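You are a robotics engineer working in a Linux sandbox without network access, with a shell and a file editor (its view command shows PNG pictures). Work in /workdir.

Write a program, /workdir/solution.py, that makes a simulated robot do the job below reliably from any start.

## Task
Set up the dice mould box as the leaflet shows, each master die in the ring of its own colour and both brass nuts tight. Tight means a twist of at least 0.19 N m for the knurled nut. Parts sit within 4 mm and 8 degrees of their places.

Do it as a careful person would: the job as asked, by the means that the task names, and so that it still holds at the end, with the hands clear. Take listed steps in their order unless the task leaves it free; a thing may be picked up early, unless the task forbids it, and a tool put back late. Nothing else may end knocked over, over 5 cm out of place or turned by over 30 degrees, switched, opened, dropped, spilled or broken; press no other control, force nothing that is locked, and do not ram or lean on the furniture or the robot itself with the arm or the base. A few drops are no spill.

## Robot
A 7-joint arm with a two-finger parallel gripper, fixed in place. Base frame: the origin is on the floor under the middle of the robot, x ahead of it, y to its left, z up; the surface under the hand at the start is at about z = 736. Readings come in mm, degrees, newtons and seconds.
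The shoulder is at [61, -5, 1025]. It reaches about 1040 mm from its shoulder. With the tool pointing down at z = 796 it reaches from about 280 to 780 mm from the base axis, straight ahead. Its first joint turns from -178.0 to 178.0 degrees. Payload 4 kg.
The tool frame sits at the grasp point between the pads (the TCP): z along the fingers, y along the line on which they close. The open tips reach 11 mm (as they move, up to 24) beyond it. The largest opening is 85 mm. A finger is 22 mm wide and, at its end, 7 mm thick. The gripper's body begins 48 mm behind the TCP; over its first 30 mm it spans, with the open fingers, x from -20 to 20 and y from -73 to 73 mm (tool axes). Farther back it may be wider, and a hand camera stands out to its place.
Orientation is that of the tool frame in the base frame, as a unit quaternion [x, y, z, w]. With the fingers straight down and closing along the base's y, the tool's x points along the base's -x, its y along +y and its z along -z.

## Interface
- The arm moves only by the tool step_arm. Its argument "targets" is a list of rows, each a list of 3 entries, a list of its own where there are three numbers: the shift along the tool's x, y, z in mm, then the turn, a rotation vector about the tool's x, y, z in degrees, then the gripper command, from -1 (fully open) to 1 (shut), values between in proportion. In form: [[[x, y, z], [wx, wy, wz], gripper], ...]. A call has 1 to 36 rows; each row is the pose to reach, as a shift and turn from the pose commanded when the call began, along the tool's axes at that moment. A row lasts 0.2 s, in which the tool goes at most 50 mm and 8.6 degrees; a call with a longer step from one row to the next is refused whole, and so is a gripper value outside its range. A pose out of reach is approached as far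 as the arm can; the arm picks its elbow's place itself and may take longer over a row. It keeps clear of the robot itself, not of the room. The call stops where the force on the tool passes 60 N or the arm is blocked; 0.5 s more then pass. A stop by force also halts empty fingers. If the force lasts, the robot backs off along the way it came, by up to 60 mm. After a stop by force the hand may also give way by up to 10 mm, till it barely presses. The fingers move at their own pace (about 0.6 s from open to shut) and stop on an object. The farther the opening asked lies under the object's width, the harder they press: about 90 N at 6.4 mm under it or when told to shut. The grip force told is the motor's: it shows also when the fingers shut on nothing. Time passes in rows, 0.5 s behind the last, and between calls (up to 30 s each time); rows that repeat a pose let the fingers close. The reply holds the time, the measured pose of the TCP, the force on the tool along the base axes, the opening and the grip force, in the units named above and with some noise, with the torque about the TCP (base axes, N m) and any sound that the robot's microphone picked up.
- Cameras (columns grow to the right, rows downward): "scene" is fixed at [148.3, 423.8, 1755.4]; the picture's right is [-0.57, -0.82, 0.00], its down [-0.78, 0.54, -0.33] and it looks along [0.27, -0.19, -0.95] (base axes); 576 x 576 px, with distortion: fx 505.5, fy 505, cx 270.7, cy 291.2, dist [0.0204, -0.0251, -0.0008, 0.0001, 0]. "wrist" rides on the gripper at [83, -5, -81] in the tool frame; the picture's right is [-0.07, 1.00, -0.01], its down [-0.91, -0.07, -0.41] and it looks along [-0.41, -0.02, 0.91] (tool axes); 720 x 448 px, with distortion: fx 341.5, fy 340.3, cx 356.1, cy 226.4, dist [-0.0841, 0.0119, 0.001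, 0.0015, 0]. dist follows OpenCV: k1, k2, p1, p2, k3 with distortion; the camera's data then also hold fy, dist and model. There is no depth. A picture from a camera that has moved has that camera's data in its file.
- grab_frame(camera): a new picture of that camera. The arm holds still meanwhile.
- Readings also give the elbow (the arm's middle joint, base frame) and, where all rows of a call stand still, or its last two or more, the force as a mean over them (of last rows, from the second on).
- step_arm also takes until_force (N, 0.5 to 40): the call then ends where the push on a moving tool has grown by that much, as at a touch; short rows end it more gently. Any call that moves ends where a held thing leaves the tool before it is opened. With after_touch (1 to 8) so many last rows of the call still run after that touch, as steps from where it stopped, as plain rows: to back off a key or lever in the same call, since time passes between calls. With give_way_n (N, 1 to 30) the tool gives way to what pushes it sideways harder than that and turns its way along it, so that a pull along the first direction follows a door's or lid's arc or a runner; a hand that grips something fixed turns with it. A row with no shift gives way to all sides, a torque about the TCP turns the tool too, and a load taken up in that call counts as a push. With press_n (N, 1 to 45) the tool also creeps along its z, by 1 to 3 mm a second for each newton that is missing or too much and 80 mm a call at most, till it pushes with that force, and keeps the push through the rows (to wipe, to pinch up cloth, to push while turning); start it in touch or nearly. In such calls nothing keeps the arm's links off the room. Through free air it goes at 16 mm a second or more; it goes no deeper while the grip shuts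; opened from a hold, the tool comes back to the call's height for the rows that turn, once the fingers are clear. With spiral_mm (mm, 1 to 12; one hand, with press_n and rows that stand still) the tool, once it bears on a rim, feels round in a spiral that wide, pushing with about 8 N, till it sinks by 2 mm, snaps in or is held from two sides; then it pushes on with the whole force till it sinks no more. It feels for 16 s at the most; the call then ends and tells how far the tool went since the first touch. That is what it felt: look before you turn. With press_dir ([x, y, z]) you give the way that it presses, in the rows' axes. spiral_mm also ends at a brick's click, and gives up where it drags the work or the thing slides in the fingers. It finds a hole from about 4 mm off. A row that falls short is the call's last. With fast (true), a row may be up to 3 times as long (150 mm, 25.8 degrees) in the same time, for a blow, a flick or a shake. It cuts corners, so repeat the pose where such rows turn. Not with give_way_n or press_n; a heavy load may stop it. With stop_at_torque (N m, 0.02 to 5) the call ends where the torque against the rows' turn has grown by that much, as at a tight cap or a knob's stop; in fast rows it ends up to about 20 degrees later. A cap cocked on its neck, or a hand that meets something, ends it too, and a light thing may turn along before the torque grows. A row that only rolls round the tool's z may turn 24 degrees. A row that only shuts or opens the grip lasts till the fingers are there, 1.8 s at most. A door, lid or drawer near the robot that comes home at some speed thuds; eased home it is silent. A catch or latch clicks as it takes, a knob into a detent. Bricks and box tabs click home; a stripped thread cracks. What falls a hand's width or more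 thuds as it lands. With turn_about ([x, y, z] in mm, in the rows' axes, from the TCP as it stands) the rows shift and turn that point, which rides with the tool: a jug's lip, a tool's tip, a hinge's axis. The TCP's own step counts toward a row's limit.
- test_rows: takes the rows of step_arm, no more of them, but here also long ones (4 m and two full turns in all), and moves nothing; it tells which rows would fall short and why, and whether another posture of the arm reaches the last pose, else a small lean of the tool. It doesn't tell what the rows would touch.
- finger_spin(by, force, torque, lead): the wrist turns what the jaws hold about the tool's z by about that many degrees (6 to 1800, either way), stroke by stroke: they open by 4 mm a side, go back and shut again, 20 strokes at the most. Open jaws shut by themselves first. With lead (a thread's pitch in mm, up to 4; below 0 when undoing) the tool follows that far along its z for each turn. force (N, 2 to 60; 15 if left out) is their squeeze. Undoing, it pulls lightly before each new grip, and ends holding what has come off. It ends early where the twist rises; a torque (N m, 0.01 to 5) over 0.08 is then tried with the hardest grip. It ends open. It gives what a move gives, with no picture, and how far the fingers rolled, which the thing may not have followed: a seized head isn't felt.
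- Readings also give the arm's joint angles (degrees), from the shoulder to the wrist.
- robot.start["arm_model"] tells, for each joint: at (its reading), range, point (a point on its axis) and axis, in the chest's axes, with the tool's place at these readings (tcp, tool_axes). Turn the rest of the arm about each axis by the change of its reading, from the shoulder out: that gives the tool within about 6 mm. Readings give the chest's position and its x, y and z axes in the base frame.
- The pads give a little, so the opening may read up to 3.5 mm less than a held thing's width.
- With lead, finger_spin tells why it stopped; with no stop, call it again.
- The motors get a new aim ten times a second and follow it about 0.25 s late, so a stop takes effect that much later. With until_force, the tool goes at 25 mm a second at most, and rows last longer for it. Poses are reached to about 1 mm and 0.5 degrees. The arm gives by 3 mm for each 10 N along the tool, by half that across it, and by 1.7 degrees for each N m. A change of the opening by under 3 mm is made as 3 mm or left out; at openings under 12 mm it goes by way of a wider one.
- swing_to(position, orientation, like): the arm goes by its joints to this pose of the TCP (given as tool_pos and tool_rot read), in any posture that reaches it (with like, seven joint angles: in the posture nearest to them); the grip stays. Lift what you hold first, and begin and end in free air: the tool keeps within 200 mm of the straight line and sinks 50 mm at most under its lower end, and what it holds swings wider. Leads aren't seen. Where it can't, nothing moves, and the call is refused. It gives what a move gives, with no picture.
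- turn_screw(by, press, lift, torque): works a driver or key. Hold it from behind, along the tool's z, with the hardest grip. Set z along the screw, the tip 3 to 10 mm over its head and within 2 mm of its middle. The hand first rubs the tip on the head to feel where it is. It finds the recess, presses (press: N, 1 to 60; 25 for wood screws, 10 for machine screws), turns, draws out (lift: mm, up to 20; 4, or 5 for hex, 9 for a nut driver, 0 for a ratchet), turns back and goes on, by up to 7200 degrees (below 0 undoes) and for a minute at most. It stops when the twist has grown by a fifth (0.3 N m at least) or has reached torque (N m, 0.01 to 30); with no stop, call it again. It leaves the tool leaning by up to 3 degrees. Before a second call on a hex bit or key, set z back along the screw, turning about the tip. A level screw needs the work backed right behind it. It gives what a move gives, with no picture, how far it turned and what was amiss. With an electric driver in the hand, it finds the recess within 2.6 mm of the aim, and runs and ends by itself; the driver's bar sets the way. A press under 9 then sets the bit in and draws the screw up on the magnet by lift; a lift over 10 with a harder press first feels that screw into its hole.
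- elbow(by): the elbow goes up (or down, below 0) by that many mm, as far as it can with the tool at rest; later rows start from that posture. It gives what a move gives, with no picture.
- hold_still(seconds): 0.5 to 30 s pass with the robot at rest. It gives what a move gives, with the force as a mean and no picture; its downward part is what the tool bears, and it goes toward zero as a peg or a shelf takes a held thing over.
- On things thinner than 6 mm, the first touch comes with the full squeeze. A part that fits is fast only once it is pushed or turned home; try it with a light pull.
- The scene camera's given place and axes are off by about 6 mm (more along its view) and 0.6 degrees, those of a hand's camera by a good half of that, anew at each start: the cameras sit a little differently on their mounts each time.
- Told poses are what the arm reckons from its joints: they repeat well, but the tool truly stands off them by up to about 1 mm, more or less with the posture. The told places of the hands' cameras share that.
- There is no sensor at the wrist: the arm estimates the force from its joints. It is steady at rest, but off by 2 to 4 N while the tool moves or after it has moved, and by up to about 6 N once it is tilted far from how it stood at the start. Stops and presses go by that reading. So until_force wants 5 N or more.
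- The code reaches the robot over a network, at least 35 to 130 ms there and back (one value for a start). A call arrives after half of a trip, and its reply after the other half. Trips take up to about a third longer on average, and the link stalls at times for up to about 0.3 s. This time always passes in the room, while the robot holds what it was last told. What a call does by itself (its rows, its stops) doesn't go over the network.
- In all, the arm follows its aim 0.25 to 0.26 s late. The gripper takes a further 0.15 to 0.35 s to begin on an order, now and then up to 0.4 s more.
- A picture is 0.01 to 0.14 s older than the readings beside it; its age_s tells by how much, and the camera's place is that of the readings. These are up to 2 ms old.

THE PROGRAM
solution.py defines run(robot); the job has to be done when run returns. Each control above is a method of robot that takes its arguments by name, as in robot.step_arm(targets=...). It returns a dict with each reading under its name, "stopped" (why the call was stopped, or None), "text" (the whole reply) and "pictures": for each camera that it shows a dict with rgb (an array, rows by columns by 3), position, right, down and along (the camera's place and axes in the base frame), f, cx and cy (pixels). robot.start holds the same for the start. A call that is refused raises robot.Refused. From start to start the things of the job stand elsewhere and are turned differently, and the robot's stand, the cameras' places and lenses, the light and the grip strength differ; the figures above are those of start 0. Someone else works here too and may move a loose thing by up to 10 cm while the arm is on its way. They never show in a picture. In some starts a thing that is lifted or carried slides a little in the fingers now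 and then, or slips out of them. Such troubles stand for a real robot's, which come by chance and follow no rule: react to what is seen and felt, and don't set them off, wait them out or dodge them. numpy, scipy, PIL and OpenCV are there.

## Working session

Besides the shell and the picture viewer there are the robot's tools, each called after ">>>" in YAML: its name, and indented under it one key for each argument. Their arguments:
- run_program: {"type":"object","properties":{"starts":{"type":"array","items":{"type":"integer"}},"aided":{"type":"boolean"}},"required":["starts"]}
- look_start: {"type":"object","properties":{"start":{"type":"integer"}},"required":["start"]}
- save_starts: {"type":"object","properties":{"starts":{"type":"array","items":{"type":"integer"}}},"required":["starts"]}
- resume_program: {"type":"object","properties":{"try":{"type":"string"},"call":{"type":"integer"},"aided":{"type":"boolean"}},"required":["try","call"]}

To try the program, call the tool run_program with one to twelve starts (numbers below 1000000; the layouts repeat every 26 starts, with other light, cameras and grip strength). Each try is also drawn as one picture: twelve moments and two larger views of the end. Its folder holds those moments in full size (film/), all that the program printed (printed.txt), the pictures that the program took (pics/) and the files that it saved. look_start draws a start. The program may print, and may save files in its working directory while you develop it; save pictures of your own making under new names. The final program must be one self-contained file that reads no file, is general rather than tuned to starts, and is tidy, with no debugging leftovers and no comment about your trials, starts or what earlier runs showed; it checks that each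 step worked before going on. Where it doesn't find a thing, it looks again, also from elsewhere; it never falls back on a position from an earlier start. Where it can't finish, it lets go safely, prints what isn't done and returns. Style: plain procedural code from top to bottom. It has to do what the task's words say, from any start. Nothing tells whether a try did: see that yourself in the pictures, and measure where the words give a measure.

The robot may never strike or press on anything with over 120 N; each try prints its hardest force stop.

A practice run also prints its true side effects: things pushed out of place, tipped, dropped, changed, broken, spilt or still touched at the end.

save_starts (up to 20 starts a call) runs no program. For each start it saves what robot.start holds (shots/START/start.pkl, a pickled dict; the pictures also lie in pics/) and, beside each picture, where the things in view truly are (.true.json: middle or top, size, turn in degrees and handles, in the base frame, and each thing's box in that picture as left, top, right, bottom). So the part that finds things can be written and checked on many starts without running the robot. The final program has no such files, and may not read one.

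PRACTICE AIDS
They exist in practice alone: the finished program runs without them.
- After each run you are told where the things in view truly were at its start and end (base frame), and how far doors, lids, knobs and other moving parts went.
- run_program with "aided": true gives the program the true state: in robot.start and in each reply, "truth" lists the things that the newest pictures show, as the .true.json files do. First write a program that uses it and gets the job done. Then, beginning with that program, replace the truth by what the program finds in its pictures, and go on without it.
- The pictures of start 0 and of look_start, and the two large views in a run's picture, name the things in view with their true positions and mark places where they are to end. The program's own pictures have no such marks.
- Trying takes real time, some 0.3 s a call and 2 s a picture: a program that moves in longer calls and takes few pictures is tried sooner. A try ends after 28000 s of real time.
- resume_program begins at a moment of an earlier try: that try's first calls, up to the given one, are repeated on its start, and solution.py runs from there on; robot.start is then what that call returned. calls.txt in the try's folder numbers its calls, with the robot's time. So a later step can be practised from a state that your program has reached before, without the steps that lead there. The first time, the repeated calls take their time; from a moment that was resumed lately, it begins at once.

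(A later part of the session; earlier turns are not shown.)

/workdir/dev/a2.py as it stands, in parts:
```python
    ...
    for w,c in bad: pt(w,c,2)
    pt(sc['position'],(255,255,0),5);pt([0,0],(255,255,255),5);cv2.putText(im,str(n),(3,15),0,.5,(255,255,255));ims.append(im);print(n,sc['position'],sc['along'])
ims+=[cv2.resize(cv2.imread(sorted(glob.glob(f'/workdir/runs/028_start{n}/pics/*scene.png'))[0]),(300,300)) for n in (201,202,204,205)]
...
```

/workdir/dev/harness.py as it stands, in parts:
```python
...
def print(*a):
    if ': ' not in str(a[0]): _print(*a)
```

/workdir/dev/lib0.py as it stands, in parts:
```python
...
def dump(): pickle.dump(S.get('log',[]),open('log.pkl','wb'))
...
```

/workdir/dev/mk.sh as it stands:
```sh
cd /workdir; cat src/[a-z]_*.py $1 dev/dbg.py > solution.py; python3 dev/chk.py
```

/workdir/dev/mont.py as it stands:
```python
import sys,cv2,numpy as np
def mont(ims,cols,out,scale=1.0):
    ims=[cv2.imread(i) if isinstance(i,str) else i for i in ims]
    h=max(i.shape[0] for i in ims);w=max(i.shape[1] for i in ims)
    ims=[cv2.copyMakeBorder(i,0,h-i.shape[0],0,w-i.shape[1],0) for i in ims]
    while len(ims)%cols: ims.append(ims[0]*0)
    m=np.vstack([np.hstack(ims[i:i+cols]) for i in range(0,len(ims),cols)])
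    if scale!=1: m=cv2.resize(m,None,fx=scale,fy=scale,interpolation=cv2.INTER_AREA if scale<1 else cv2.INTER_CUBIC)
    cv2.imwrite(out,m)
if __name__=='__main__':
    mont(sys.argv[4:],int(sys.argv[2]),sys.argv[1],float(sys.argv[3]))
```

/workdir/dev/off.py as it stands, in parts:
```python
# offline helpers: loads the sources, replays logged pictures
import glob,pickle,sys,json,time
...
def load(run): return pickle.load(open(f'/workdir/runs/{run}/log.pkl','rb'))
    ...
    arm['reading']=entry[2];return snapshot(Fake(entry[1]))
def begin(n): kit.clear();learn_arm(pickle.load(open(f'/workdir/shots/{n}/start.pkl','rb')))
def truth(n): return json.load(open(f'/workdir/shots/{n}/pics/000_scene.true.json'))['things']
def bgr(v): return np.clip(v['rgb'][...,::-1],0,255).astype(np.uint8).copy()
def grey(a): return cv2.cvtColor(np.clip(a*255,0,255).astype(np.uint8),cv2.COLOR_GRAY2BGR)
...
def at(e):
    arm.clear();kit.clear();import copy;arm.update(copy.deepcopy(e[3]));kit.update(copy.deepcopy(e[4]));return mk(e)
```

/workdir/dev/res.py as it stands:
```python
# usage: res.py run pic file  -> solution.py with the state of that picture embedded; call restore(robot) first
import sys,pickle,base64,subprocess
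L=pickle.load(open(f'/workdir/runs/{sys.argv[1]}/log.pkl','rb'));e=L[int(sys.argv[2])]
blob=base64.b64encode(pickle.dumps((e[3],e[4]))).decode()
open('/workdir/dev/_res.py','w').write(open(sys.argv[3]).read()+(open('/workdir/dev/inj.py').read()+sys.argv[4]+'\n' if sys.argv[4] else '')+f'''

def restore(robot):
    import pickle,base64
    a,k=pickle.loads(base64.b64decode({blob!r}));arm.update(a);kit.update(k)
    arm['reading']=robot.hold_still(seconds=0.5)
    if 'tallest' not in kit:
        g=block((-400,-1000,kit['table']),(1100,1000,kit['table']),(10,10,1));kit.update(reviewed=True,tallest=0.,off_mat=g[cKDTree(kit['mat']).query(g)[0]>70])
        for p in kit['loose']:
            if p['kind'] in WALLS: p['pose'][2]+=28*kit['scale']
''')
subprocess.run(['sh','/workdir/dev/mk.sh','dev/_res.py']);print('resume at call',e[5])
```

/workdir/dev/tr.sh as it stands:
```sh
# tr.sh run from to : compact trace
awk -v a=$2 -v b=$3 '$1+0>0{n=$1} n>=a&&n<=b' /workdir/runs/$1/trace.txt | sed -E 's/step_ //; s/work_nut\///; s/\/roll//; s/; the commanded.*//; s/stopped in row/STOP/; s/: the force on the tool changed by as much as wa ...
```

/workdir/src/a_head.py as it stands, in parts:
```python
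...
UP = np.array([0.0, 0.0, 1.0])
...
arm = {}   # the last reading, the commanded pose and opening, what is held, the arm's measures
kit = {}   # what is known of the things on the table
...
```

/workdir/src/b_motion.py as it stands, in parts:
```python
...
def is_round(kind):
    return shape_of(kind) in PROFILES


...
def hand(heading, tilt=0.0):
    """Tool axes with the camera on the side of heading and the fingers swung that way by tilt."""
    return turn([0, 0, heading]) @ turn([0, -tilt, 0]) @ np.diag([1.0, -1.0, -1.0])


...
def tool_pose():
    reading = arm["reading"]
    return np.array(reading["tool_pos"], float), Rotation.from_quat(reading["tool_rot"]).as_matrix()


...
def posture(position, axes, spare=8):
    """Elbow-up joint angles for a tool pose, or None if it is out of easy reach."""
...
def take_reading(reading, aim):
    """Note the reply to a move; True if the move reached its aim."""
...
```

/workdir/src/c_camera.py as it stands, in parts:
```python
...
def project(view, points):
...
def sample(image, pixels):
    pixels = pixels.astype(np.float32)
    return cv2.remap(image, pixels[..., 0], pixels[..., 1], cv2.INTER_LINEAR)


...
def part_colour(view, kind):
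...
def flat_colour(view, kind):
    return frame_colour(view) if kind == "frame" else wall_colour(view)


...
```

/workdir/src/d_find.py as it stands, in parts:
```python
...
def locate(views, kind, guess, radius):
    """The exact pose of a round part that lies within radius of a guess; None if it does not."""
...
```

View /workdir/m1.png

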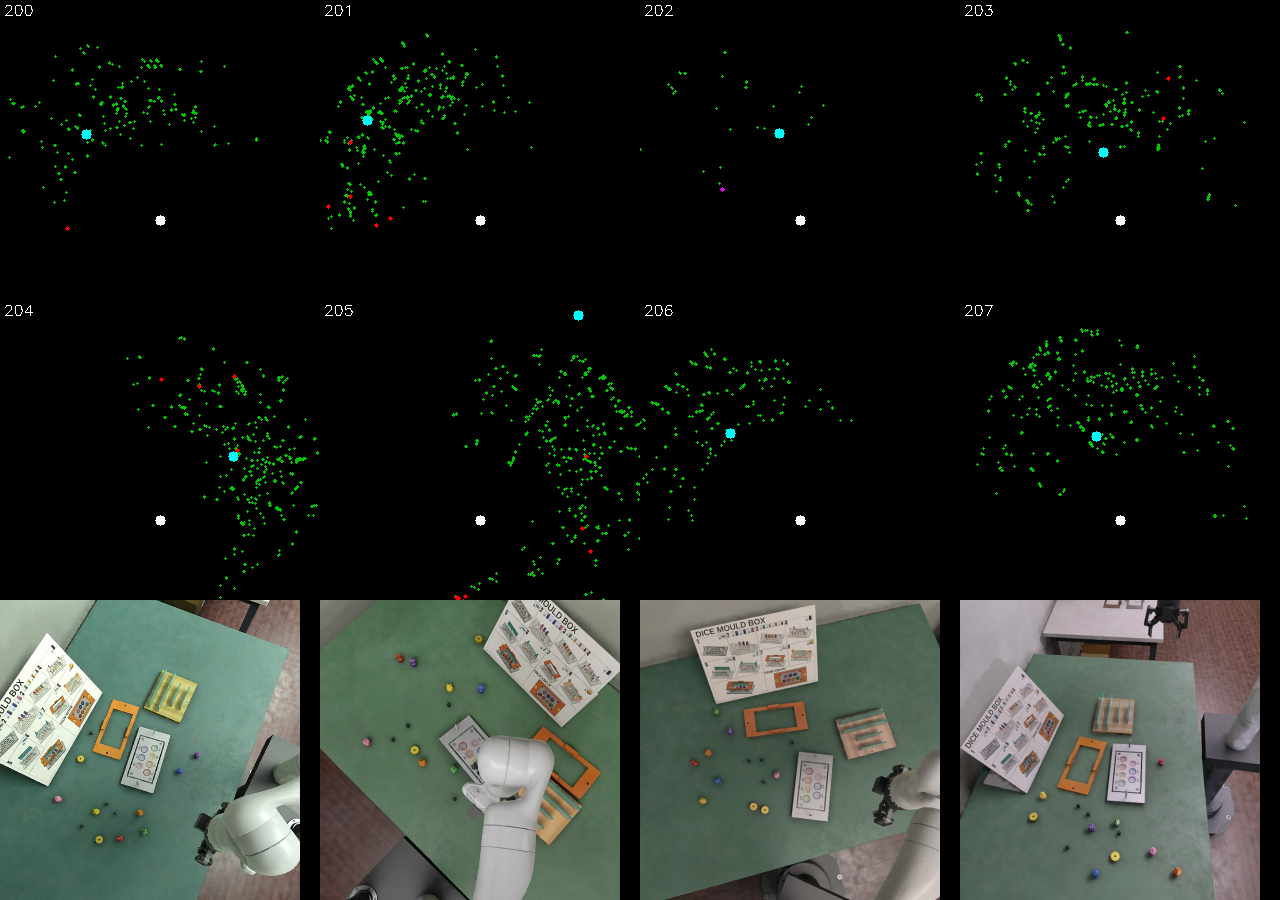

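```bash
cd /workdir/dev; cat > a3.py <<'E'
from off import *
ims=[]
for n in range(24):
    begin(n);v=pickle.load(open(f'/workdir/shots/{n}/start.pkl','rb'))['pictures']['scene'];v=dict(v,position=np.array(v['position']))
    s=np.arange(800,-800,-8.);g=np.stack([*np.meshgrid(s,s,indexing='ij'),np.zeros((200,200))],-1)
    im=sample(v['rgb'],project(v,g))[...,::-1].copy()
    def pt(p,c,r=3): cv2.circle(im,(int(100-p[1]/8),int(100-p[0]/8)),r,c,-1)
    pt([0,0],(255,255,255));pt(v['position'],(255,255,0));cv2.putText(im,str(n),(3,195),0,.5,(255,255,255));ims.append(im)
mont(ims,6,'/workdir/m1.png',1.1)
E
python3 a3.py
```

```text
(no output)
```

View /workdir/m1.png

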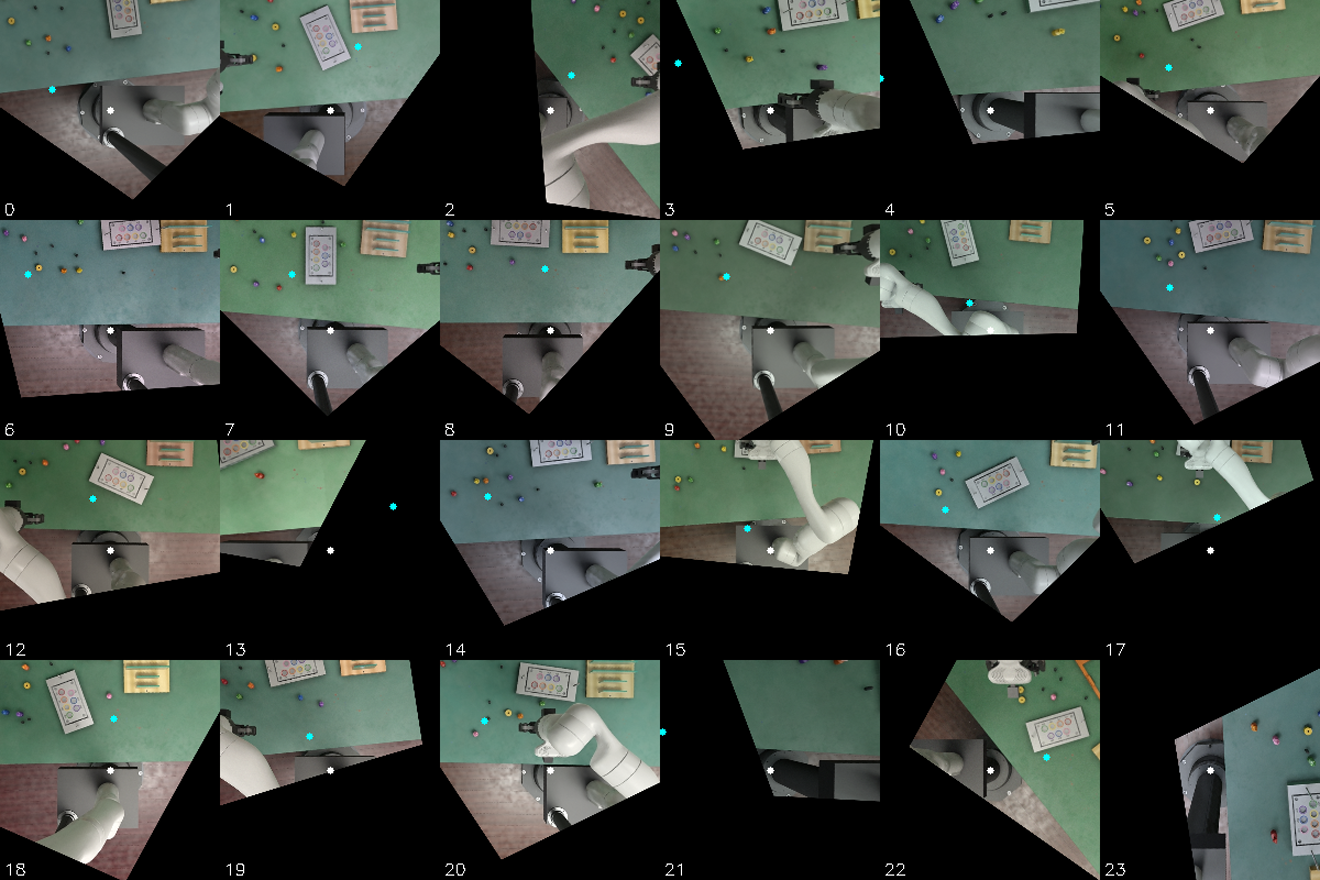

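```bash
cd /workdir; cat > dev/x8.py <<'E'
def run(robot):
    restore(robot)
    def show(t): r=arm['reading'];print(t,r['tool_pos'],r['joint angles'],r['elbow'],[l[:150] for l in r['text'].split('\n') if 'reach' in l])
    show('stuck');p,R=tool_pose();arm['aim']=p,R;print(posture(p,R))
    r=robot.test_rows(targets=[[(UP*60@R).tolist(),[0,0,0],-1]]);print({k:v for k,v in r.items()})
    def sw(p,R):
        try: take_reading(robot.swing_to(position=p.tolist(),orientation=Rotation.from_matrix(R).as_quat().tolist(),like=posture(p,R,2).tolist()),(p,R));show('swung')
        except robot.Refused as e: print('refused',posture(p,R,2),e)
    sw(p+UP*110,R)
    sw(np.array([192.,471,928]),hand(15,46.5))
    sw(np.array([400.,354,930]),hand(-153.5,-30))
    sw(np.array([450.,375,930]),hand(-22.8,59.8))
E
python3 dev/res.py 028_start202 20 dev/x8.py ""
```

```text
resume at call 73
```

>>> resume_program:
  try: "028_start202"
  call: 85

```text
start 202: the program ran to its end; ended at 190 s after 6 calls; force stops 0; side effects: none; picture: runs/029_start202/film.png
truly, at the start (base frame, mm): mould plate middle [532.0, 219.0, 789.0], turned -98.0 degrees; four-sided master die middle [609.0, 672.0, 765.0], turned -54.0 degrees; six-sided master die middle [384.0, 336.0, 769.0], turned 58.0 degrees; eight-sided master die middle [646.0, 457.0, 768.0], turned 128.0 degrees; ten-sided master die middle [439.0, 242.0, 768.0], turned -177.0 degrees; percentile master die middle [306.0, 528.0, 768.0], turned -17.0 degrees; twelve-sided master die middle [719.0, 370.0, 768.0], turned 27.0 degrees; twenty-sided master die middle [629.0, 623.0, 769.0], turned 28.0 degrees; register cone middle [368.0, 173.0, 758.0], turned -111.0 degrees; register cone middle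 [444.0, 469.0, 758.0], turned -60.0 degrees; register cone middle [599.0, 417.0, 758.0], turned 18.0 degrees; register cone middle [373.0, 472.0, 758.0], turned -53.0 degrees; short mould wall middle [488.0, -50.0, 779.0], turned -91.0 degrees; short mould wall middle [530.0, -51.0, 779.0], turned -91.0 degrees; long mould wall middle [572.0, -52.0, 779.0], turned -91.0 degrees; long mould wall middle [613.0, -52.0, 779.0], turned -91.0 degrees
truly, at the end (base frame, mm): mould plate middle [532.0, 219.0, 789.0], turned -98.0 degrees; four-sided master die middle [609.0, 672.0, 765.0], turned -54.0 degrees; six-sided master die middle [384.0, 336.0, 769.0], turned 58.0 degrees; eight-sided master die middle [646.0, 457.0, 768.0], turned 128.0 degrees; ten-sided master die middle [439.0, 242.0, 768.0], turned -177.0 degrees; twelve-sided master die middle [719.0, 370.0, 768.0], turned 27.0 degrees; twenty-sided master die middle [279.0, 406.0, 769.0], turned -18.0 degrees; register cone middle [368.0, 173.0, 758.0], turned -111.0 degrees; register cone middle [444.0, 469.0, 758.0], turned -60.0 degrees; register cone middle [599.0, 417.0, 758.0], turned 18.0 degrees; short mould wall middle [488.0, -50.0, 779.0], turned -91.0 degrees; short mould wall middle [530.0, -51.0, 779.0], turned -91.0 degrees; long mould wall middle [572.0, -52.0, 779.0], turned -91.0 degrees; long mould wall middle [613.0, -52.0, 779.0], turned -91.0 degrees; clamp frame middle [706.0, -9.0, 757.0], turned -89.0 degrees; knurled nut middle [861.0, 511.0, 757.0], turned 63.0 degrees
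stuck [253.2, 390.4, 822.9] [110.1, 36.0, 43.7, 131.7, 62.2, -3.6, -108.0] [-18.9, 238.0, 1363.1] []
[  78.61   30.24    0.    130.61   96.06   21.4  -139.18]
{'stopped': None, 'text': "would fall short: row 1 (row 1: the arm would meet the robot's body; short by 60.0 mm and 0.0 degrees; another posture of the arm reaches the last pose)", 'would fall short': "row 1 (row 1: the arm would meet the robot's body; short by 60.0 mm and 0.0 degrees; another posture of the arm reaches the last pose)", 'pictures': {}}
swung [253.2, 390.2, 932.7] [78.5, 14.1, 0.4, 123.3, 46.9, 29.2, -85.3] [86.1, 99.1, 1432.9] []
refused [ 101.61   31.63    0.    108.67   60.68   56.15 -129.85] it found no way there; nothing moved
swung [400.1, 353.7, 930.3] [51.4, 18.2, -3.9, 117.8, 42.6, 22.4, 114.6] [146.0, 98.8, 1424.9] []
swung [450.3, 374.9, 930.1] [74.3, 44.6, 1.9, 94.6, 64.1, 70.2, -135.9] [145.1, 282.8, 1323.9] []
real 15
```

```bash
cd /workdir; sh dev/tr.sh 028_start200 386 476 150 | grep -E "^#|PIC" | cut -c1-150; sh dev/tr.sh 028_start200 762 805 150 | grep -E "^#|PIC|take" | cut -c1-150
```

```text
# NOTE injected drop of cone in swing_to
# SETBACK fitting a cone it slipped out of the fingers
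396 PIC 69 choose/look_at
# plan cone 1.8 22.5 0.0 [532.5 152.1 746. ] 19.8 [23.82  0.    0.  ]
400 PIC 70 take
# locate cone [612.16 243.05 731.66   0.     0.     0.  ] moved [ 1.12 -0.34] fit [-1.68 -1.04] agree 0.76 share 0.88
409 PIC 71 line_up
# plate [-1.01  0.26  0.04 -0.05] 0.96
# short 0.8 1 [-0.2   0.02 -0.76]
415 PIC 72 
# plate [ 0.15  0.05 -0.01  0.02] 0.94
# stands 0.68
##  fitting a cone 782.0
420 PIC 73 choose/pick_out/examine
424 PIC 74 choose/pick_out/examine
428 PIC 75 choose/pick_out/examine
# examine {'cone': 0.47}
# locate cone [446.99 256.07 735.11   0.   104.89 247.11] moved [ 0.85 -0.86] fit [ 0.85 -0.86] agree 0.46 share 0.46
# plan cone 5.3 22.5 0.0 [367.7 172.6 745.9] -25.2 [24.35  0.    0.  ]
433 PIC 76 take
# locate cone [699.45 289.24 731.64   0.     0.     0.  ] moved [1.1  0.19] fit [-1.7  -1.21] agree 0.75 share 0.88
442 PIC 77 line_up
# plate [ 1.01 -0.69  0.13 -0.01] 0.96
# short -0.2 1 [-0.08  0.16  0.17]
448 PIC 78 
# plate [ 0.02 -0.04 -0.37  0.02] 0.94
# stands 0.59
##  fitting a cone 855.9
451 PIC 79 choose/survey/look_round
453 PIC 80 choose/survey/look_round
455 PIC 81 choose/survey/look_round
457 PIC 82 choose/survey/look_round
459 PIC 83 choose/survey/look_round
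461 PIC 84 choose/survey/look_round
463 PIC 85 choose/survey/look_round
467 PIC 86 choose/pick_out/examine
471 PIC 87 choose/pick_out/examine
475 PIC 88 choose/pick_out/examine
# examine {'cone': 0.46}
# locate cone [447.11 255.99 735.55   0.   106.6  249.05] moved [ 0.78 -0.51] fit [ 0.78 -0.51] agree 0.46 share 0.47
# SETBACK fitting a cone it was not found
762 take {'uf': 9} p 633.0 -164.6 793.5 h -89.0 0.0 -0.2 F -2.9 2.7 1.7 T -0.34 -0.32 -0.05 w 16.0 0.0
763 take/set_jaws  p 632.9 -164.5 793.5 h -89.0 0.0 0.0 F -3.1 2.9 1.6 T -0.36 -0.3 -0.06 w 4.8 63.4
764 take/lift  p 633.5 -165.0 813.6 h -89.0 0.0 -0.2 F -1.1 1.0 -0.1 T -0.13 -0.14 -0.04 w 4.8 63.5
# NOTE injected drop of long wall in step_arm
# SETBACK fitting a long wall it slipped out of the fingers
771 PIC 184 choose/look_at
774 PIC 185 choose/pick_out/examine
776 PIC 186 choose/pick_out/examine
778 PIC 187 choose/pick_out/examine
# faces [0.48 0.27 0.82]
# flat long wall [ 610.48 -162.78  737.62   76.27   -0.79   91.25] agree 0.82 share 0.15
# plan long wall 2.4 15.8 0.0 [466.7 115.  742.2] 19.8 [-89.12   0.     0.  ]
779 take/set_jaws  p 531.6 -246.1 945.8 h 34.1 54.0 -0.0 F 0.9 0.4 -1.5 T 0.1 0.08 -0.02 w 16.0 0.1
780 swing take  p 592.9 -164.8 927.0 h -88.9 -0.1 -0.1 F 0.6 0.5 -1.3 T 0.0 0.03 -0.22 w 16.0 0.0
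781 take {'uf': 20} p 592.9 -164.9 843.4 h -88.9 -0.2 -0.1 F 0.9 0.9 3.5 T -0.04 0.17 -0.03 w 16.0 0.0
782 PIC 188 take
# wall [ 1.25  0.02  0.    0.    0.   -0.19  0.  ] 0.40229885057471265
783 take  p 593.4 -165.1 829.8 h -88.9 -0.2 -0.1 F -0.9 0.4 0.6 T 0.06 0.07 -0.11 w 16.0 0.1
784 take {'uf': 9} p 595.1 -165.1 798.4 h -88.9 -0.1 -0.7 F 2.1 1.2 3.4 T -0.05 0.21 0.01 w 16.0 0.8 STOP 8
# SETBACK fitting a long wall the fingers did not get hold of it
790 PIC 189 choose/look_at
793 PIC 190 choose/pick_out/examine
795 PIC 191 choose/pick_out/examine
797 PIC 192 choose/pick_out/examine
# faces [0.5  0.29 0.87]
# flat long wall [ 609.95 -159.09  767.86  119.65   -2.33   92.7 ] agree 0.87 share 0.67
# plan long wall inf 
# plan long wall 24.9 64.6 21.1 [391.4 450.6 731.7] -36.3 [-88.42  20.    28.36]
798 rearrange/take/set_jaws  p 524.6 -246.5 946.0 h 33.7 53.6 -0.2 F 0.5 0.9 -1.2 T 0.16 -0.01 -0.16 w 64.8 0.1
799 swing rearrange/take  p 613.5 -87.4 926.6 h -88.4 19.8 28.4 F 1.9 1.5 1.4 T -0.05 0.22 -0.26 w 64.8 0.1
800 rearrange/take {'uf': 20} p 643.6 -92.0 829.5 h -88.4 19.8 28.4 F -0.8 2.3 1.3 T -0.2 -0.17 0.15 w 64.8 0.1
801 PIC 193 rearrange/take
# wall [-3.94 -0.33  0.    0.    0.   -1.05  0.  ] 0.4659090909090909
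802 rearrange/take  p 637.0 -96.5 818.3 h -88.4 19.8 28.4 F -1.6 1.3 1.2 T 0.01 -0.25 0.04 w 64.8 0.1
803 rearrange/take {'uf': 9} p 620.1 -109.7 788.5 h -88.4 19.8 28.4 F -0.7 3.1 2.1 T -0.14 -0.07 0.02 w 64.8 0.0
804 rearrange/take/set_jaws  p 620.4 -109.9 788.7 h -88.4 19.8 28.4 F -2.7 4.9 1.7 T -0.41 -0.24 0.24 w 48.0 0.2
# SETBACK fitting a long wall the fingers did not get hold of it
```

```bash
cd /workdir/dev; cat > cr.py <<'E'
# cr.py "run:x,y,z,halfmm:i,j,k[:kind]" ...  crops round a point
from off import *
ims=[];S=int(sys.argv[1]);cols=int(sys.argv[2])
for a in sys.argv[3:]:
    run,p,idx,*kind=a.split(':');L=load(run);p=np.array(p.split(','),float)
    for i in map(int,idx.split(',')):
        v=at(L[i]);uv=project(v,p[:3]);r=p[3]*v['f']/np.linalg.norm(p[:3]-v['position'])
        g=np.stack(np.meshgrid(*[np.linspace(-r,r,S)]*2),-1)+uv
        for I in [bgr(v)]+[grey(part_colour(v,k) if is_round(k) else flat_colour(v,k)) for k in kind]:
            im=sample(I,g);cv2.putText(im,str(i),(4,16),0,.5,(255,0,255),1);ims.append(im)
    del L
mont(ims,cols,'/workdir/m1.png',1)
E
python3 cr.py 210 6 028_start200:440,246,737,40:69,73,74,75,81,80:cone 028_start200:612,-160,766,110:184,185,186,187,190,193
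```

```text
(no output)
```

View /workdir/m1.png

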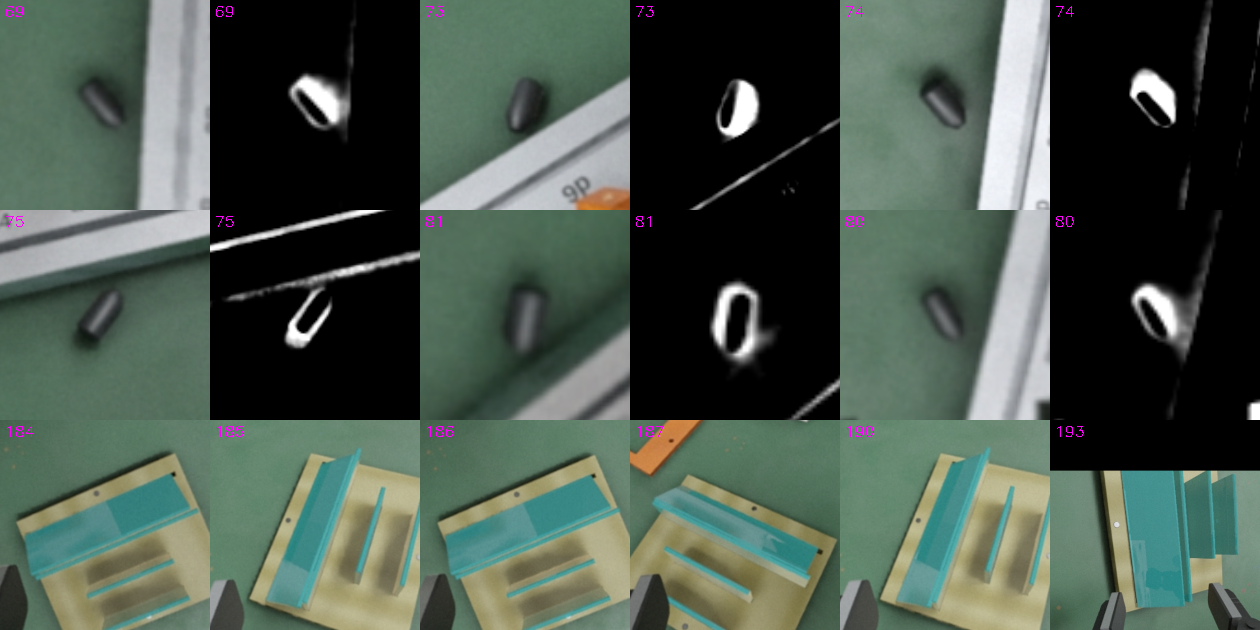

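```bash
cd /workdir; sh dev/tr.sh 028_start207 850 1030 150 | grep -E "^# (loc|SET|NOTE|plan cone [0-9])|take/set_jaws.* w ([0-9]|1[0-9])\.|PIC.*take" | cut -c1-130; echo; sh dev/tr.sh 028_start206 460 610 150 | grep -E "^# (loc|SET|NOTE|plan cone [0-9])|take/set_jaws.* w ([0-9]|1[0-9])\.|PIC.*take" | cut -c1-130
```

```text
# locate cone [424.81 133.51 742.1    0.    87.82 227.84] moved [-1.56 -0.74] fit [-1.56 -0.74] agree 0.64 share 0.90
# plan cone 19.9 23.0 67.8 [486.  365.6 736.2] -24.4 [-132.16  -20.      0.  ]
# plan cone 10.5 23.0 57.3 [486.  365.6 736.2] -24.4 [-132.16  -20.      0.  ]
868 PIC 115 rearrange/take
# locate cone [424.59 133.05 741.99   0.    87.82 228.38] moved [-0.22 -0.46] fit [-0.22  0.24] agree 0.60 share 0.63
871 rearrange/take/set_jaws  p 411.8 119.2 764.5 h -131.6 -20.1 -0.1 F -0.5 -2.2 -1.9 T 0.32 -0.04 0.11 w 11.6 47.9
# NOTE injected drop of cone in swing_to
# SETBACK fitting a cone it slipped out of the fingers
# locate cone [504.95 226.8  741.18   0.    87.57  48.21] moved [ 0.18 -0.55] fit [ 0.18 -0.55] agree 0.81 share 0.85
# plan cone 12.2 23.0 62.6 [506.  355.6 736.2] -26.4 [ 48.21 -25.     0.  ]
# plan cone 8.8 23.0 67.1 [506.  355.6 736.2] -26.4 [ 48.21 -10.     0.  ]
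898 PIC 120 rearrange/take
# locate cone [508.47 230.96 741.15   0.    87.57  45.1 ] moved [3.51 4.16] fit [0.01 0.66] agree 0.68 share 0.33
901 rearrange/take/set_jaws  p 525.1 247.2 766.1 h 45.0 -25.1 0.1 F 0.7 -1.8 1.5 T 0.1 0.15 -0.21 w 6.9 0.7
# SETBACK fitting a cone the fingers did not get hold of it
# locate cone [505.06 224.53 741.46   0.    89.87  52.06] moved [-1.62  0.73] fit [-1.62  0.73] agree 0.80 share 0.81
# plan cone 12.8 23.0 64.9 [506.  355.6 736.2] -26.4 [ 52.06 -25.     0.  ]
# plan cone 8.5 23.0 64.1 [506.  355.6 736.2] -26.4 [ 52.06 -15.     0.  ]
924 PIC 125 rearrange/take
# locate cone [504.38 223.94 741.48   0.    89.87  51.52] moved [-0.69 -0.59] fit [-2.79 -3.39] agree 0.69 share 0.95
927 rearrange/take/set_jaws  p 518.5 241.7 764.4 h 51.5 -25.0 -0.0 F -0.1 -2.6 -2.2 T 0.19 0.19 -0.01 w 11.6 47.6
# SETBACK fitting a cone it slipped out of the fingers
# locate cone [439.66 189.82 741.54   0.    89.55  33.18] moved [-0.31 -0.73] fit [-0.31 -0.73] agree 0.83 share 0.88
# plan cone 11.9 23.0 64.6 [486.  365.6 736.2] -24.4 [ 33.18 -25.     0.  ]
# plan cone 8.2 23.0 63.8 [486.  365.6 736.2] -24.4 [ 33.18 -15.     0.  ]
952 PIC 130 rearrange/take
# locate cone [444.12 192.53 741.5    0.    89.55  34.06] moved [4.45 2.7 ] fit [0.95 0.6 ] agree 0.64 share 0.37
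955 rearrange/take/set_jaws  p 464.3 205.9 765.8 h 34.0 -24.8 -0.1 F 0.6 -0.9 2.0 T 0.19 0.06 -0.17 w 6.9 0.5
# SETBACK fitting a cone the fingers did not get hold of it
# locate cone [437.85 188.39 741.48   0.    88.77  34.76] moved [ 0.08 -1.29] fit [ 0.08 -1.29] agree 0.81 share 0.88
# plan cone 11.1 23.0 63.8 [486.  365.6 736.2] -24.4 [ 34.76 -25.     0.  ]
# plan cone 8.1 23.0 63.1 [486.  365.6 736.2] -24.4 [ 34.76 -15.     0.  ]
978 PIC 135 rearrange/take
# locate cone [442.05 190.86 741.44   0.    88.77  37.36] moved [4.2  2.47] fit [0.7  0.37] agree 0.61 share 0.50
981 rearrange/take/set_jaws  p 460.3 203.9 765.4 h 37.3 -25.2 0.0 F 2.3 -2.6 -1.6 T -0.02 0.45 -0.15 w 6.3 0.3
# SETBACK fitting a cone the fingers did not get hold of it
# locate cone [431.92 187.67 740.96   0.    88.04  23.25] moved [-1.26  0.53] fit [-1.26  0.53] agree 0.81 share 0.88
# plan cone 12.0 23.0 63.0 [486.  365.6 736.2] -24.4 [ 23.25 -25.     0.  ]
# plan cone 9.8 23.0 67.5 [486.  365.6 736.2] -24.4 [ 23.25 -10.     0.  ]
1004 PIC 140 rearrange/take
# locate cone [437.05 189.42 740.94   0.    88.04  26.01] moved [5.13 1.76] fit [ 0.23 -0.34] agree 0.52 share 0.45
# SETBACK fitting a cone it is not where it was seen
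# locate cone [432.1  187.7  741.36   0.    90.18  23.56] moved [-1.38  0.59] fit [-1.38  0.59] agree 0.82 share 0.85
# plan cone 12.5 23.0 65.2 [486.  365.6 736.2] -24.4 [ 23.56 -25.     0.  ]
# plan cone 9.0 23.0 64.4 [486.  365.6 736.2] -24.4 [ 23.56 -15.     0.  ]
1027 PIC 145 rearrange/take
# locate cone [436.82 189.06 741.33   0.    90.18  27.74] moved [4.73 1.36] fit [-0.17 -0.74] agree 0.48 share 0.42
# SETBACK fitting a cone it is not where it was seen

# locate cone [535.87 527.3  747.53   0.    87.13 107.56] moved [-0.42 -0.91] fit [-0.42 -0.91] agree 0.56 share 0.56
# plan cone 3.5 22.2 0.0 [504.1 498.  742.5] -41.7 [107.56   0.     0.  ]
479 PIC 82 rearrange/take
# locate cone [534.   529.16 747.52   0.    87.13 100.35] moved [-1.87  1.86] fit [-1.87 -0.94] agree 0.49 share 0.50
# SETBACK fitting a cone it is not where it was seen
# locate cone [536.02 527.44 747.58   0.    87.89 108.39] moved [-0.03 -0.89] fit [-0.03 -0.89] agree 0.56 share 0.52
# plan cone 3.5 22.2 0.0 [504.1 498.  742.5] -41.7 [108.39   0.     0.  ]
502 PIC 87 rearrange/take
# locate cone [535.16 527.8  747.56   0.    87.89 105.23] moved [-0.87  0.36] fit [-1.57 -1.74] agree 0.48 share 0.38
# SETBACK fitting a cone it is not where it was seen
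# locate cone [535.99 527.44 747.38   0.    86.3  107.82] moved [ 0.02 -0.88] fit [ 0.02 -0.88] agree 0.55 share 0.55
# plan cone 3.5 22.2 0.0 [504.1 498.  742.5] -41.7 [107.82   0.     0.  ]
525 PIC 92 rearrange/take
# locate cone [534.43 527.77 747.37   0.    86.3  102.78] moved [-1.55  0.33] fit [-1.55 -1.77] agree 0.50 share 0.38
# SETBACK fitting a cone it is not where it was seen
# locate cone [535.87 527.56 747.53   0.    87.63 107.36] moved [-0.24 -0.79] fit [-0.24 -0.79] agree 0.55 share 0.60
# plan cone 3.5 22.2 0.0 [504.1 498.  742.5] -41.7 [107.36   0.     0.  ]
548 PIC 97 rearrange/take
# locate cone [533.86 529.3  747.53   0.    87.63 100.24] moved [-2.01  1.74] fit [-2.01 -0.36] agree 0.50 share 0.53
551 rearrange/take/set_jaws  p 532.3 537.0 768.1 h 100.2 0.2 0.1 F -0.7 -1.6 -0.9 T 0.21 -0.2 -0.05 w 11.2 31.4
# locate cone [518.52 486.82 748.54   0.    90.74 138.85] moved [ 0.37 -0.19] fit [ 0.37 -0.19] agree 0.61 share 0.81
# plan cone 13.8 22.2 60.7 [514.1 488.  742.5] -17.9 [138.85 -30.     0.  ]
# plan cone 9.5 22.2 64.9 [514.1 488.  742.5] -17.9 [138.85 -15.     0.  ]
576 PIC 101 rearrange/take
# locate cone [515.37 488.99 748.58   0.    90.74 130.16] moved [-3.15  2.17] fit [-1.75 -1.33] agree 0.67 share 0.29
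579 rearrange/take/set_jaws  p 500.4 507.6 770.4 h 129.9 -30.1 -0.1 F 0.7 0.3 0.9 T -0.03 0.16 -0.15 w 4.3 0.1
# SETBACK fitting a cone the fingers did not get hold of it
# locate cone [621.16 499.19 747.8    0.    85.65 264.81] moved [-2.87  0.26] fit [-2.87  0.26] agree 0.53 share 0.75
# plan cone 12.0 22.2 65.6 [534.1 468.  742.5] -20.4 [-95.19 -20.     0.  ]
# plan cone 7.4 22.2 65.4 [534.1 468.  742.5] -20.4 [-95.19 -10.     0.  ]
602 PIC 106 rearrange/take
# locate cone [620.29 498.81 747.79   0.    85.65 266.57] moved [-0.87 -0.38] fit [-1.57  1.02] agree 0.56 share 0.75
605 rearrange/take/set_jaws  p 619.0 478.2 770.6 h -93.5 -20.1 0.0 F -0.9 -3.2 0.5 T 0.41 -0.34 -0.13 w 10.8 31.4
```

```bash
cd /workdir/dev; python3 cr.py 160 8 028_start207:511,234,741,25:117,118,119,120:cone 028_start207:441,192,741,25:137,138,139,140:cone 028_start206:533,537,748,25:79,80,81,82:cone 028_start206:511,493,748,25:98,99,100,101:cone
```

```text
(no output)
```

View /workdir/m1.png

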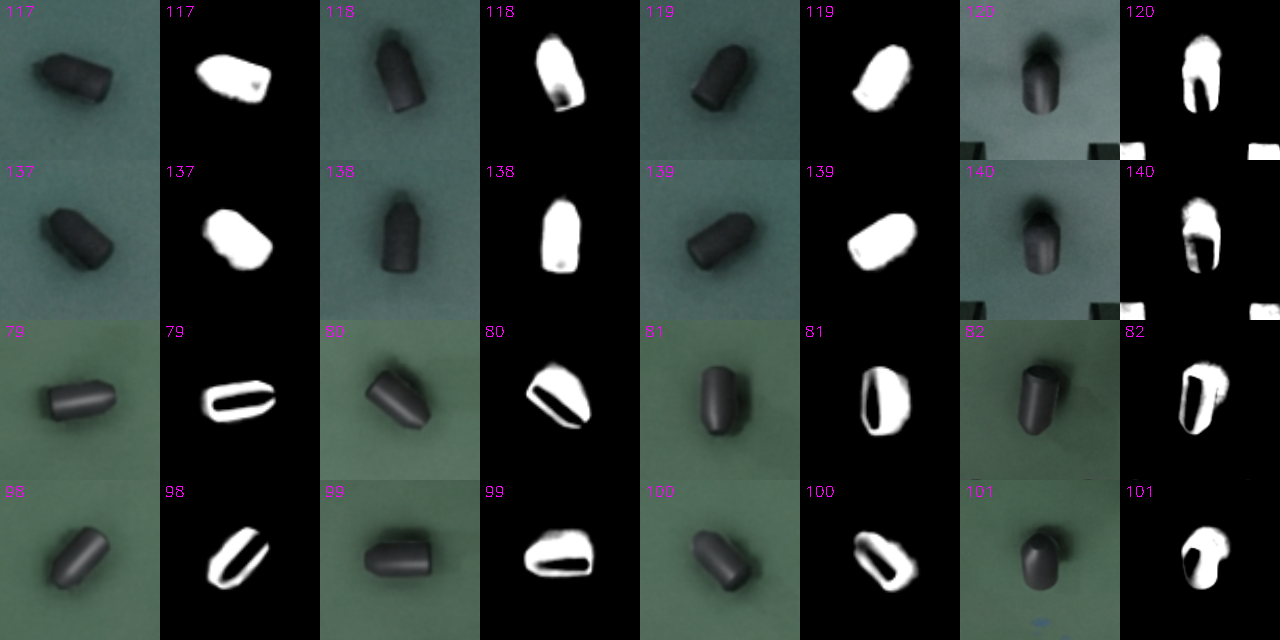

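```bash
cd /workdir; f() { sh dev/tr.sh $1 $2 $3 150 | grep -E "$4" | cut -c1-140; echo; }; f 028_start203 468 520 "^# (loc|SET|exa)|PIC"; f 028_start206 236 262 "^#|PIC"; f 028_start207 420 520 "^# (loc|SET|exa|hold|short|plan red [0-9])|PIC.*(take|line)" | head -32
```

```text
# SETBACK fitting the red die it slipped out of the fingers
476 PIC 82 choose/look_at
480 PIC 83 choose/pick_out/examine
484 PIC 84 choose/pick_out/examine
489 PIC 85 choose/pick_out/examine
# examine {'red': 0.72}
# locate red [542.05 132.11 737.49   0.     0.     0.  ] moved [-0.35 -0.36] fit [-0.35 -0.36] agree 0.72 share 0.92
494 PIC 86 take
# locate red [537.43 131.06 737.52   0.     0.     0.  ] moved [-4.62 -1.05] fit [-0.42  0.35] agree 0.49 share 0.42
# SETBACK fitting the red die it is not where it was seen
500 PIC 87 choose/look_at
504 PIC 88 choose/pick_out/examine
508 PIC 89 choose/pick_out/examine
512 PIC 90 choose/pick_out/examine
# examine {'red': 0.73}
# locate red [542.21 132.22 737.44   0.     0.     0.  ] moved [-0.54 -0.32] fit [-0.54 -0.32] agree 0.73 share 0.93
517 PIC 91 take
# locate red [539.75 131.85 737.44   0.     0.     0.  ] moved [-2.46 -0.36] fit [1.74 0.34] agree 0.49 share 0.41
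# SETBACK fitting the red die it is not where it was seen

# NOTE injected drop of red in step_arm
# SETBACK fitting the red die it slipped out of the fingers
245 PIC 46 choose/look_at
249 PIC 47 choose/pick_out/examine
253 PIC 48 choose/pick_out/examine
257 PIC 49 choose/pick_out/examine
# examine {'red': 0.74}
# locate red [782.93 522.44 753.05   0.    88.36 317.63] moved [-1.25 -0.05] fit [-1.25  0.65] agree 0.73 share 0.62
# plan red inf 
# plan red inf 
# plan red inf 
# plan red inf 
# SETBACK fitting the red die there is no room for the fingers
# plan red inf 
# plan red inf 
# plan red inf 
# plan red inf 
# SETBACK fitting the red die there is no room for the fingers
# plan red inf 
# plan red inf 
# plan red inf 
# plan red inf 
# SETBACK fitting the red die there is no room for the fingers

# SETBACK fitting the red die it slipped out of the fingers
# examine {'red': 0.67}
# locate red [595.27 508.79 746.05   0.    85.8  115.46] moved [-0.02  0.02] fit [-0.02 -0.68] agree 0.67 share 0.61
# plan red 5.6 33.0 15.0 [546.  455.6 736.2] -46.8 [115.46  15.     0.  ]
445 PIC 76 rearrange/take
# locate red [594.85 507.97 746.02   0.    85.8  113.59] moved [-0.41 -0.82] fit [ 0.29 -0.12] agree 0.64 share 0.57
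# examine {'red': 0.71}
# locate red [546.35 455.64 746.05   0.    87.21 311.42] moved [-0.07  0.64] fit [-0.07  0.64] agree 0.71 share 0.63
# plan red 8.2 33.0 62.2 [536.  445.6 736.2] -21.9 [-48.58 -25.     0.  ]
473 PIC 80 rearrange/take
# locate red [544.64 456.73 745.97   0.    87.21 314.3 ] moved [-1.71  1.09] fit [-0.31 -0.31] agree 0.77 share 0.90
# examine {'red': 0.79}
# locate red [535.9  446.34 736.41   0.     0.     0.  ] moved [-0.03 -0.25] fit [-0.03 -0.25] agree 0.79 share 0.85
# plan red 2.8 33.0 0.0 [522.  -8. 751.] -49.8 [43.17  0.    0.  ]
501 PIC 84 take
# locate red [532.57 443.24 736.43   0.     0.     0.  ] moved [-3.33 -3.1 ] fit [0.17 0.4 ] agree 0.53 share 0.69
510 PIC 85 line_up
# hold [ 3.23 -0.04  0.01] 1.0
# short 6.3 1 [ 0.31 -0.73 -6.34]
# short 6.3 2 [-0.92 -0.2  -6.34]
```

```bash
cd /workdir/dev; python3 cr.py 160 8 028_start203:542,132,750,35:83,84,86,91:red 028_start207:536,446,750,35:81,82,84:red 028_start206:794,512,752,120:46:red;  cd ..; f() { sh dev/tr.sh $1 $2 $3 170 | grep -E "$4" | cut -c1-150; echo; }; f 028_start204 1117 1150 "." | grep -v -E "set_jaws|examine  |look_at "
```

```text
1117 take  p 324.5 -620.0 819.0 h -148.0 -0.0 0.0 F -0.5 1.3 0.3 T -0.13 -0.2 -0.23 w 21.6 0.1
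1118 take {'uf': 9} p 325.3 -620.8 783.5 h -148.0 -0.0 0.0 F -1.7 1.5 -1.0 T -0.11 -0.32 -0.02 w 21.6 0.0
# NOTE injected drop of frame in step_arm
1121 take/lift  p 325.4 -620.5 803.5 h -148.0 -0.0 0.1 F -1.7 0.7 -1.6 T 0.05 -0.3 -0.14 w 4.1 0.2
# SETBACK fitting a frame it slipped out of the fingers
1123 let_go/lift  p 325.4 -619.8 822.3 h -148.0 -0.0 0.1 F -0.2 1.4 -1.2 T -0.1 -0.08 -0.11 w 8.4 0.1
1127 PIC 201 choose/look_at
1130 PIC 202 choose/pick_out/examine
1132 PIC 203 choose/pick_out/examine
1134 PIC 204 choose/pick_out/examine
# flat frame [ 350.61 -660.81  757.43    0.67   -0.1    32.1 ] agree 0.65 share 0.97
# plan frame 2.9 22.2 0.0 [ 203.2 -444.7  812.4] 287.2 [-147.9    0.     0. ]
1136 swing take  p 323.9 -618.0 945.0 h -147.7 -0.4 0.0 F 0.3 2.4 -0.8 T -0.26 -0.01 -0.12 w 22.4 0.1
1137 take {'uf': 20} p 324.0 -617.8 832.5 h -147.7 -0.4 0.0 F -1.6 0.8 -1.1 T 0.0 -0.27 -0.08 w 22.4 0.1
1138 PIC 205 take
# frame [ 0.1  -0.18 -0.03  0.    0.    0.03  0.  ] 0.8421052631578947
1139 take  p 324.4 -618.5 819.1 h -147.7 -0.4 0.0 F 0.1 1.3 -1.7 T -0.02 -0.12 -0.18 w 22.4 0.1
1140 take {'uf': 9} p 324.2 -618.4 782.6 h -147.7 -0.4 0.0 F -2.0 1.3 -1.4 T -0.05 -0.32 -0.05 w 22.4 0.0
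1142 take/lift  p 323.5 -618.1 802.9 h -147.8 0.1 0.1 F -0.1 1.3 -1.6 T -0.07 -0.09 -0.17 w 11.2 48.9
1143 line_up  p 323.8 -618.0 898.1 h -147.7 0.1 0.1 F -1.1 0.7 -2.5 T 0.06 -0.2 -0.18 w 11.2 48.3
1144 swing line_up  p 155.3 -459.0 927.3 h -72.8 -0.3 -0.0 F -1.2 1.8 -0.9 T -0.1 -0.22 -0.16 w 11.2 48.8
1145 line_up/lower {'uf': 9} p 154.9 -459.1 876.4 h -72.8 0.2 0.0 F -1.3 -0.5 -1.7 T 0.23 -0.18 -0.23 w 11.2 48.5
1146 PIC 206 line_up
# hold [-0.06 -0.69 -0.8  -0.94  0.21 -0.17  0.  ] 0.6923076923076923
# plate [ 0.08 -0.21 -0.15 -0.06] 0.95
1147 line_up  p 156.3 -459.1 876.3 h -72.8 -0.3 0.9 F -0.7 0.5 -2.6 T 0.07 -0.1 -0.18 w 11.2 49.1
1148 lead_in/lower {'uf': 7} p 156.1 -459.0 865.6 h -72.8 -0.2 1.1 F -1.0 1.6 -1.4 T -0.13 -0.17 -0.14 w 11.2 48.4
1149 lead_in/lower {'uf': 7} p 155.9 -459.3 842.4 h -72.8 0.1 0.5 F -0.5 0.9 2.6 T 0.0 -0.47 -0.03 w 11.2 49.0
# short -1.6 1 [ 0.44 -0.06  1.62]
```

View /workdir/m1.png

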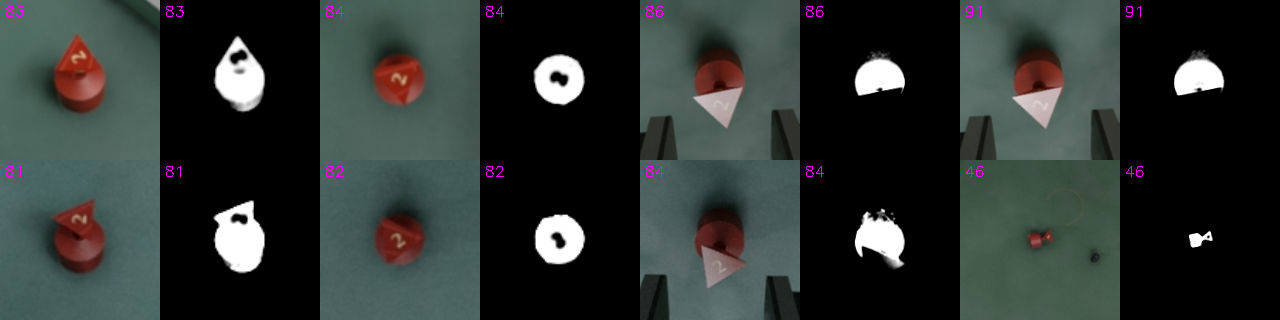

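>>> save_starts:
  starts: [200,201,202,203,204,205,206,207]

```text
shots/200: start.pkl, pics/000_scene.true.json, pics/000_wrist.true.json
shots/201: start.pkl, pics/000_scene.true.json, pics/000_wrist.true.json
shots/202: start.pkl, pics/000_scene.true.json, pics/000_wrist.true.json
shots/203: start.pkl, pics/000_scene.true.json, pics/000_wrist.true.json
shots/204: start.pkl, pics/000_scene.true.json, pics/000_wrist.true.json
shots/205: start.pkl, pics/000_scene.true.json, pics/000_wrist.true.json
shots/206: start.pkl, pics/000_scene.true.json, pics/000_wrist.true.json
shots/207: start.pkl, pics/000_scene.true.json, pics/000_wrist.true.json
```

```bash
cd /workdir/dev; cat > k1.py <<'E'
# collect take views of upright round parts that had not been touched, and of examined ones
from off import *
import re,os
N={'four':'red','six-':'orange','eigh':'yellow','ten-':'green','perc':'pink','twel':'blue','twen':'purple','regi':'cone','knur':'nut'}
out=[]
for d in sorted(glob.glob('/workdir/runs/02[28]_*')):
    T=open(d+'/trace.txt').read().split('\n');run=d.split('/')[-1];L=load(run);tr=truth(int(run.split('start')[1]));last=None
    for j,l in enumerate(T):
        if l.startswith('# locate') and T[j-1].startswith('# examine'): last=[float(x) for x in re.findall(r'-?\d+\.?\d*',l)[:6]]
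        if ' PIC ' in l and l.strip().endswith('take') and T[j+1].startswith('# locate'):
            x=[float(x) for x in re.findall(r'-?\d+\.?\d*',T[j+1])];kind=T[j+1].split()[2]
            if x[4]!=0: continue
            g=np.array(x[:6]);g[:2]-=x[6:8]
            c=[t['centre'][:2] for t in tr if N.get(t['name'][:4])==kind and np.hypot(*(g[:2]-t['centre'][:2]))<5]
            if c and not any(o[0]==run and o[5]==c[0] for o in out): ref=c[0]
            elif last and np.hypot(*(g[:2]-last[:2]))<.1: ref=last[:2];g[:2]+=np.random.default_rng(j).normal(size=2)*1.5
            else: continue
            out.append((run,int(l.split()[2]),L[int(l.split()[2])],kind,g,ref))
pickle.dump(out,open('takes.pkl','wb'));print(len(out))
E
python3 k1.py; cat > k2.py <<'E'
from off import *
import off
K=pickle.load(open('takes.pkl','rb'));E={};msg=[];off.say=lambda *a:msg.append(a[-1])
for run,i,e,kind,g,ref in K:
    v=at(e);g=np.r_[g,kit['scale']];p=locate([v],kind,g,18);R=tool_pose()[1]
    if p is None: print(run,i,kind,'NONE',msg[-1]);continue
    E.setdefault(run,[]).append((i,kind,(np.r_[p[:2]-ref,0]@R)[:2],msg[-1]))
A={}
for run,l in E.items():
    m=np.median([x[2] for x in l if x[1]!='cone'],axis=0)
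    for i,kind,d,s in l:
        A.setdefault(kind,[]).append(np.r_[d-m,float(s.split()[1]),float(s.split()[3])])
        if np.hypot(*(d-m))>1.3: print(run,i,kind,d,m,s)
for k,a in A.items(): print(k,len(a),'mean',np.mean(a,0),'sd',np.std(a,0)[:2],'min',np.min(a,0)[2:])
E
python3 k2.py
```

```text
Traceback (most recent call last):
  File "/workdir/dev/k1.py", line 7, in <module>
    T=open(d+'/trace.txt').read().split('\n');run=d.split('/')[-1];L=load(run);tr=truth(int(run.split('start')[1]));last=None
                                                                                  ~~~~~^^^^^^^^^^^^^^^^^^^^^^^^^^^^
  File "/workdir/dev/off.py", line 14, in truth
    def truth(n): return json.load(open(f'/workdir/shots/{n}/pics/000_scene.true.json'))['things']
                                   ~~~~^^^^^^^^^^^^^^^^^^^^^^^^^^^^^^^^^^^^^^^^^^^^^^^^
FileNotFoundError: [Errno 2] No such file or directory: '/workdir/shots/110/pics/000_scene.true.json'
Traceback (most recent call last):
  File "/workdir/dev/k2.py", line 3, in <module>
    K=pickle.load(open('takes.pkl','rb'));E={};msg=[];off.say=lambda *a:msg.append(a[-1])
                  ~~~~^^^^^^^^^^^^^^^^^^
FileNotFoundError: [Errno 2] No such file or directory: 'takes.pkl'
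```

>>> save_starts:
  starts: [110,111,112]

```text
shots/110: start.pkl, pics/000_scene.true.json, pics/000_wrist.true.json
shots/111: start.pkl, pics/000_scene.true.json, pics/000_wrist.true.json
shots/112: start.pkl, pics/000_scene.true.json, pics/000_wrist.true.json
```

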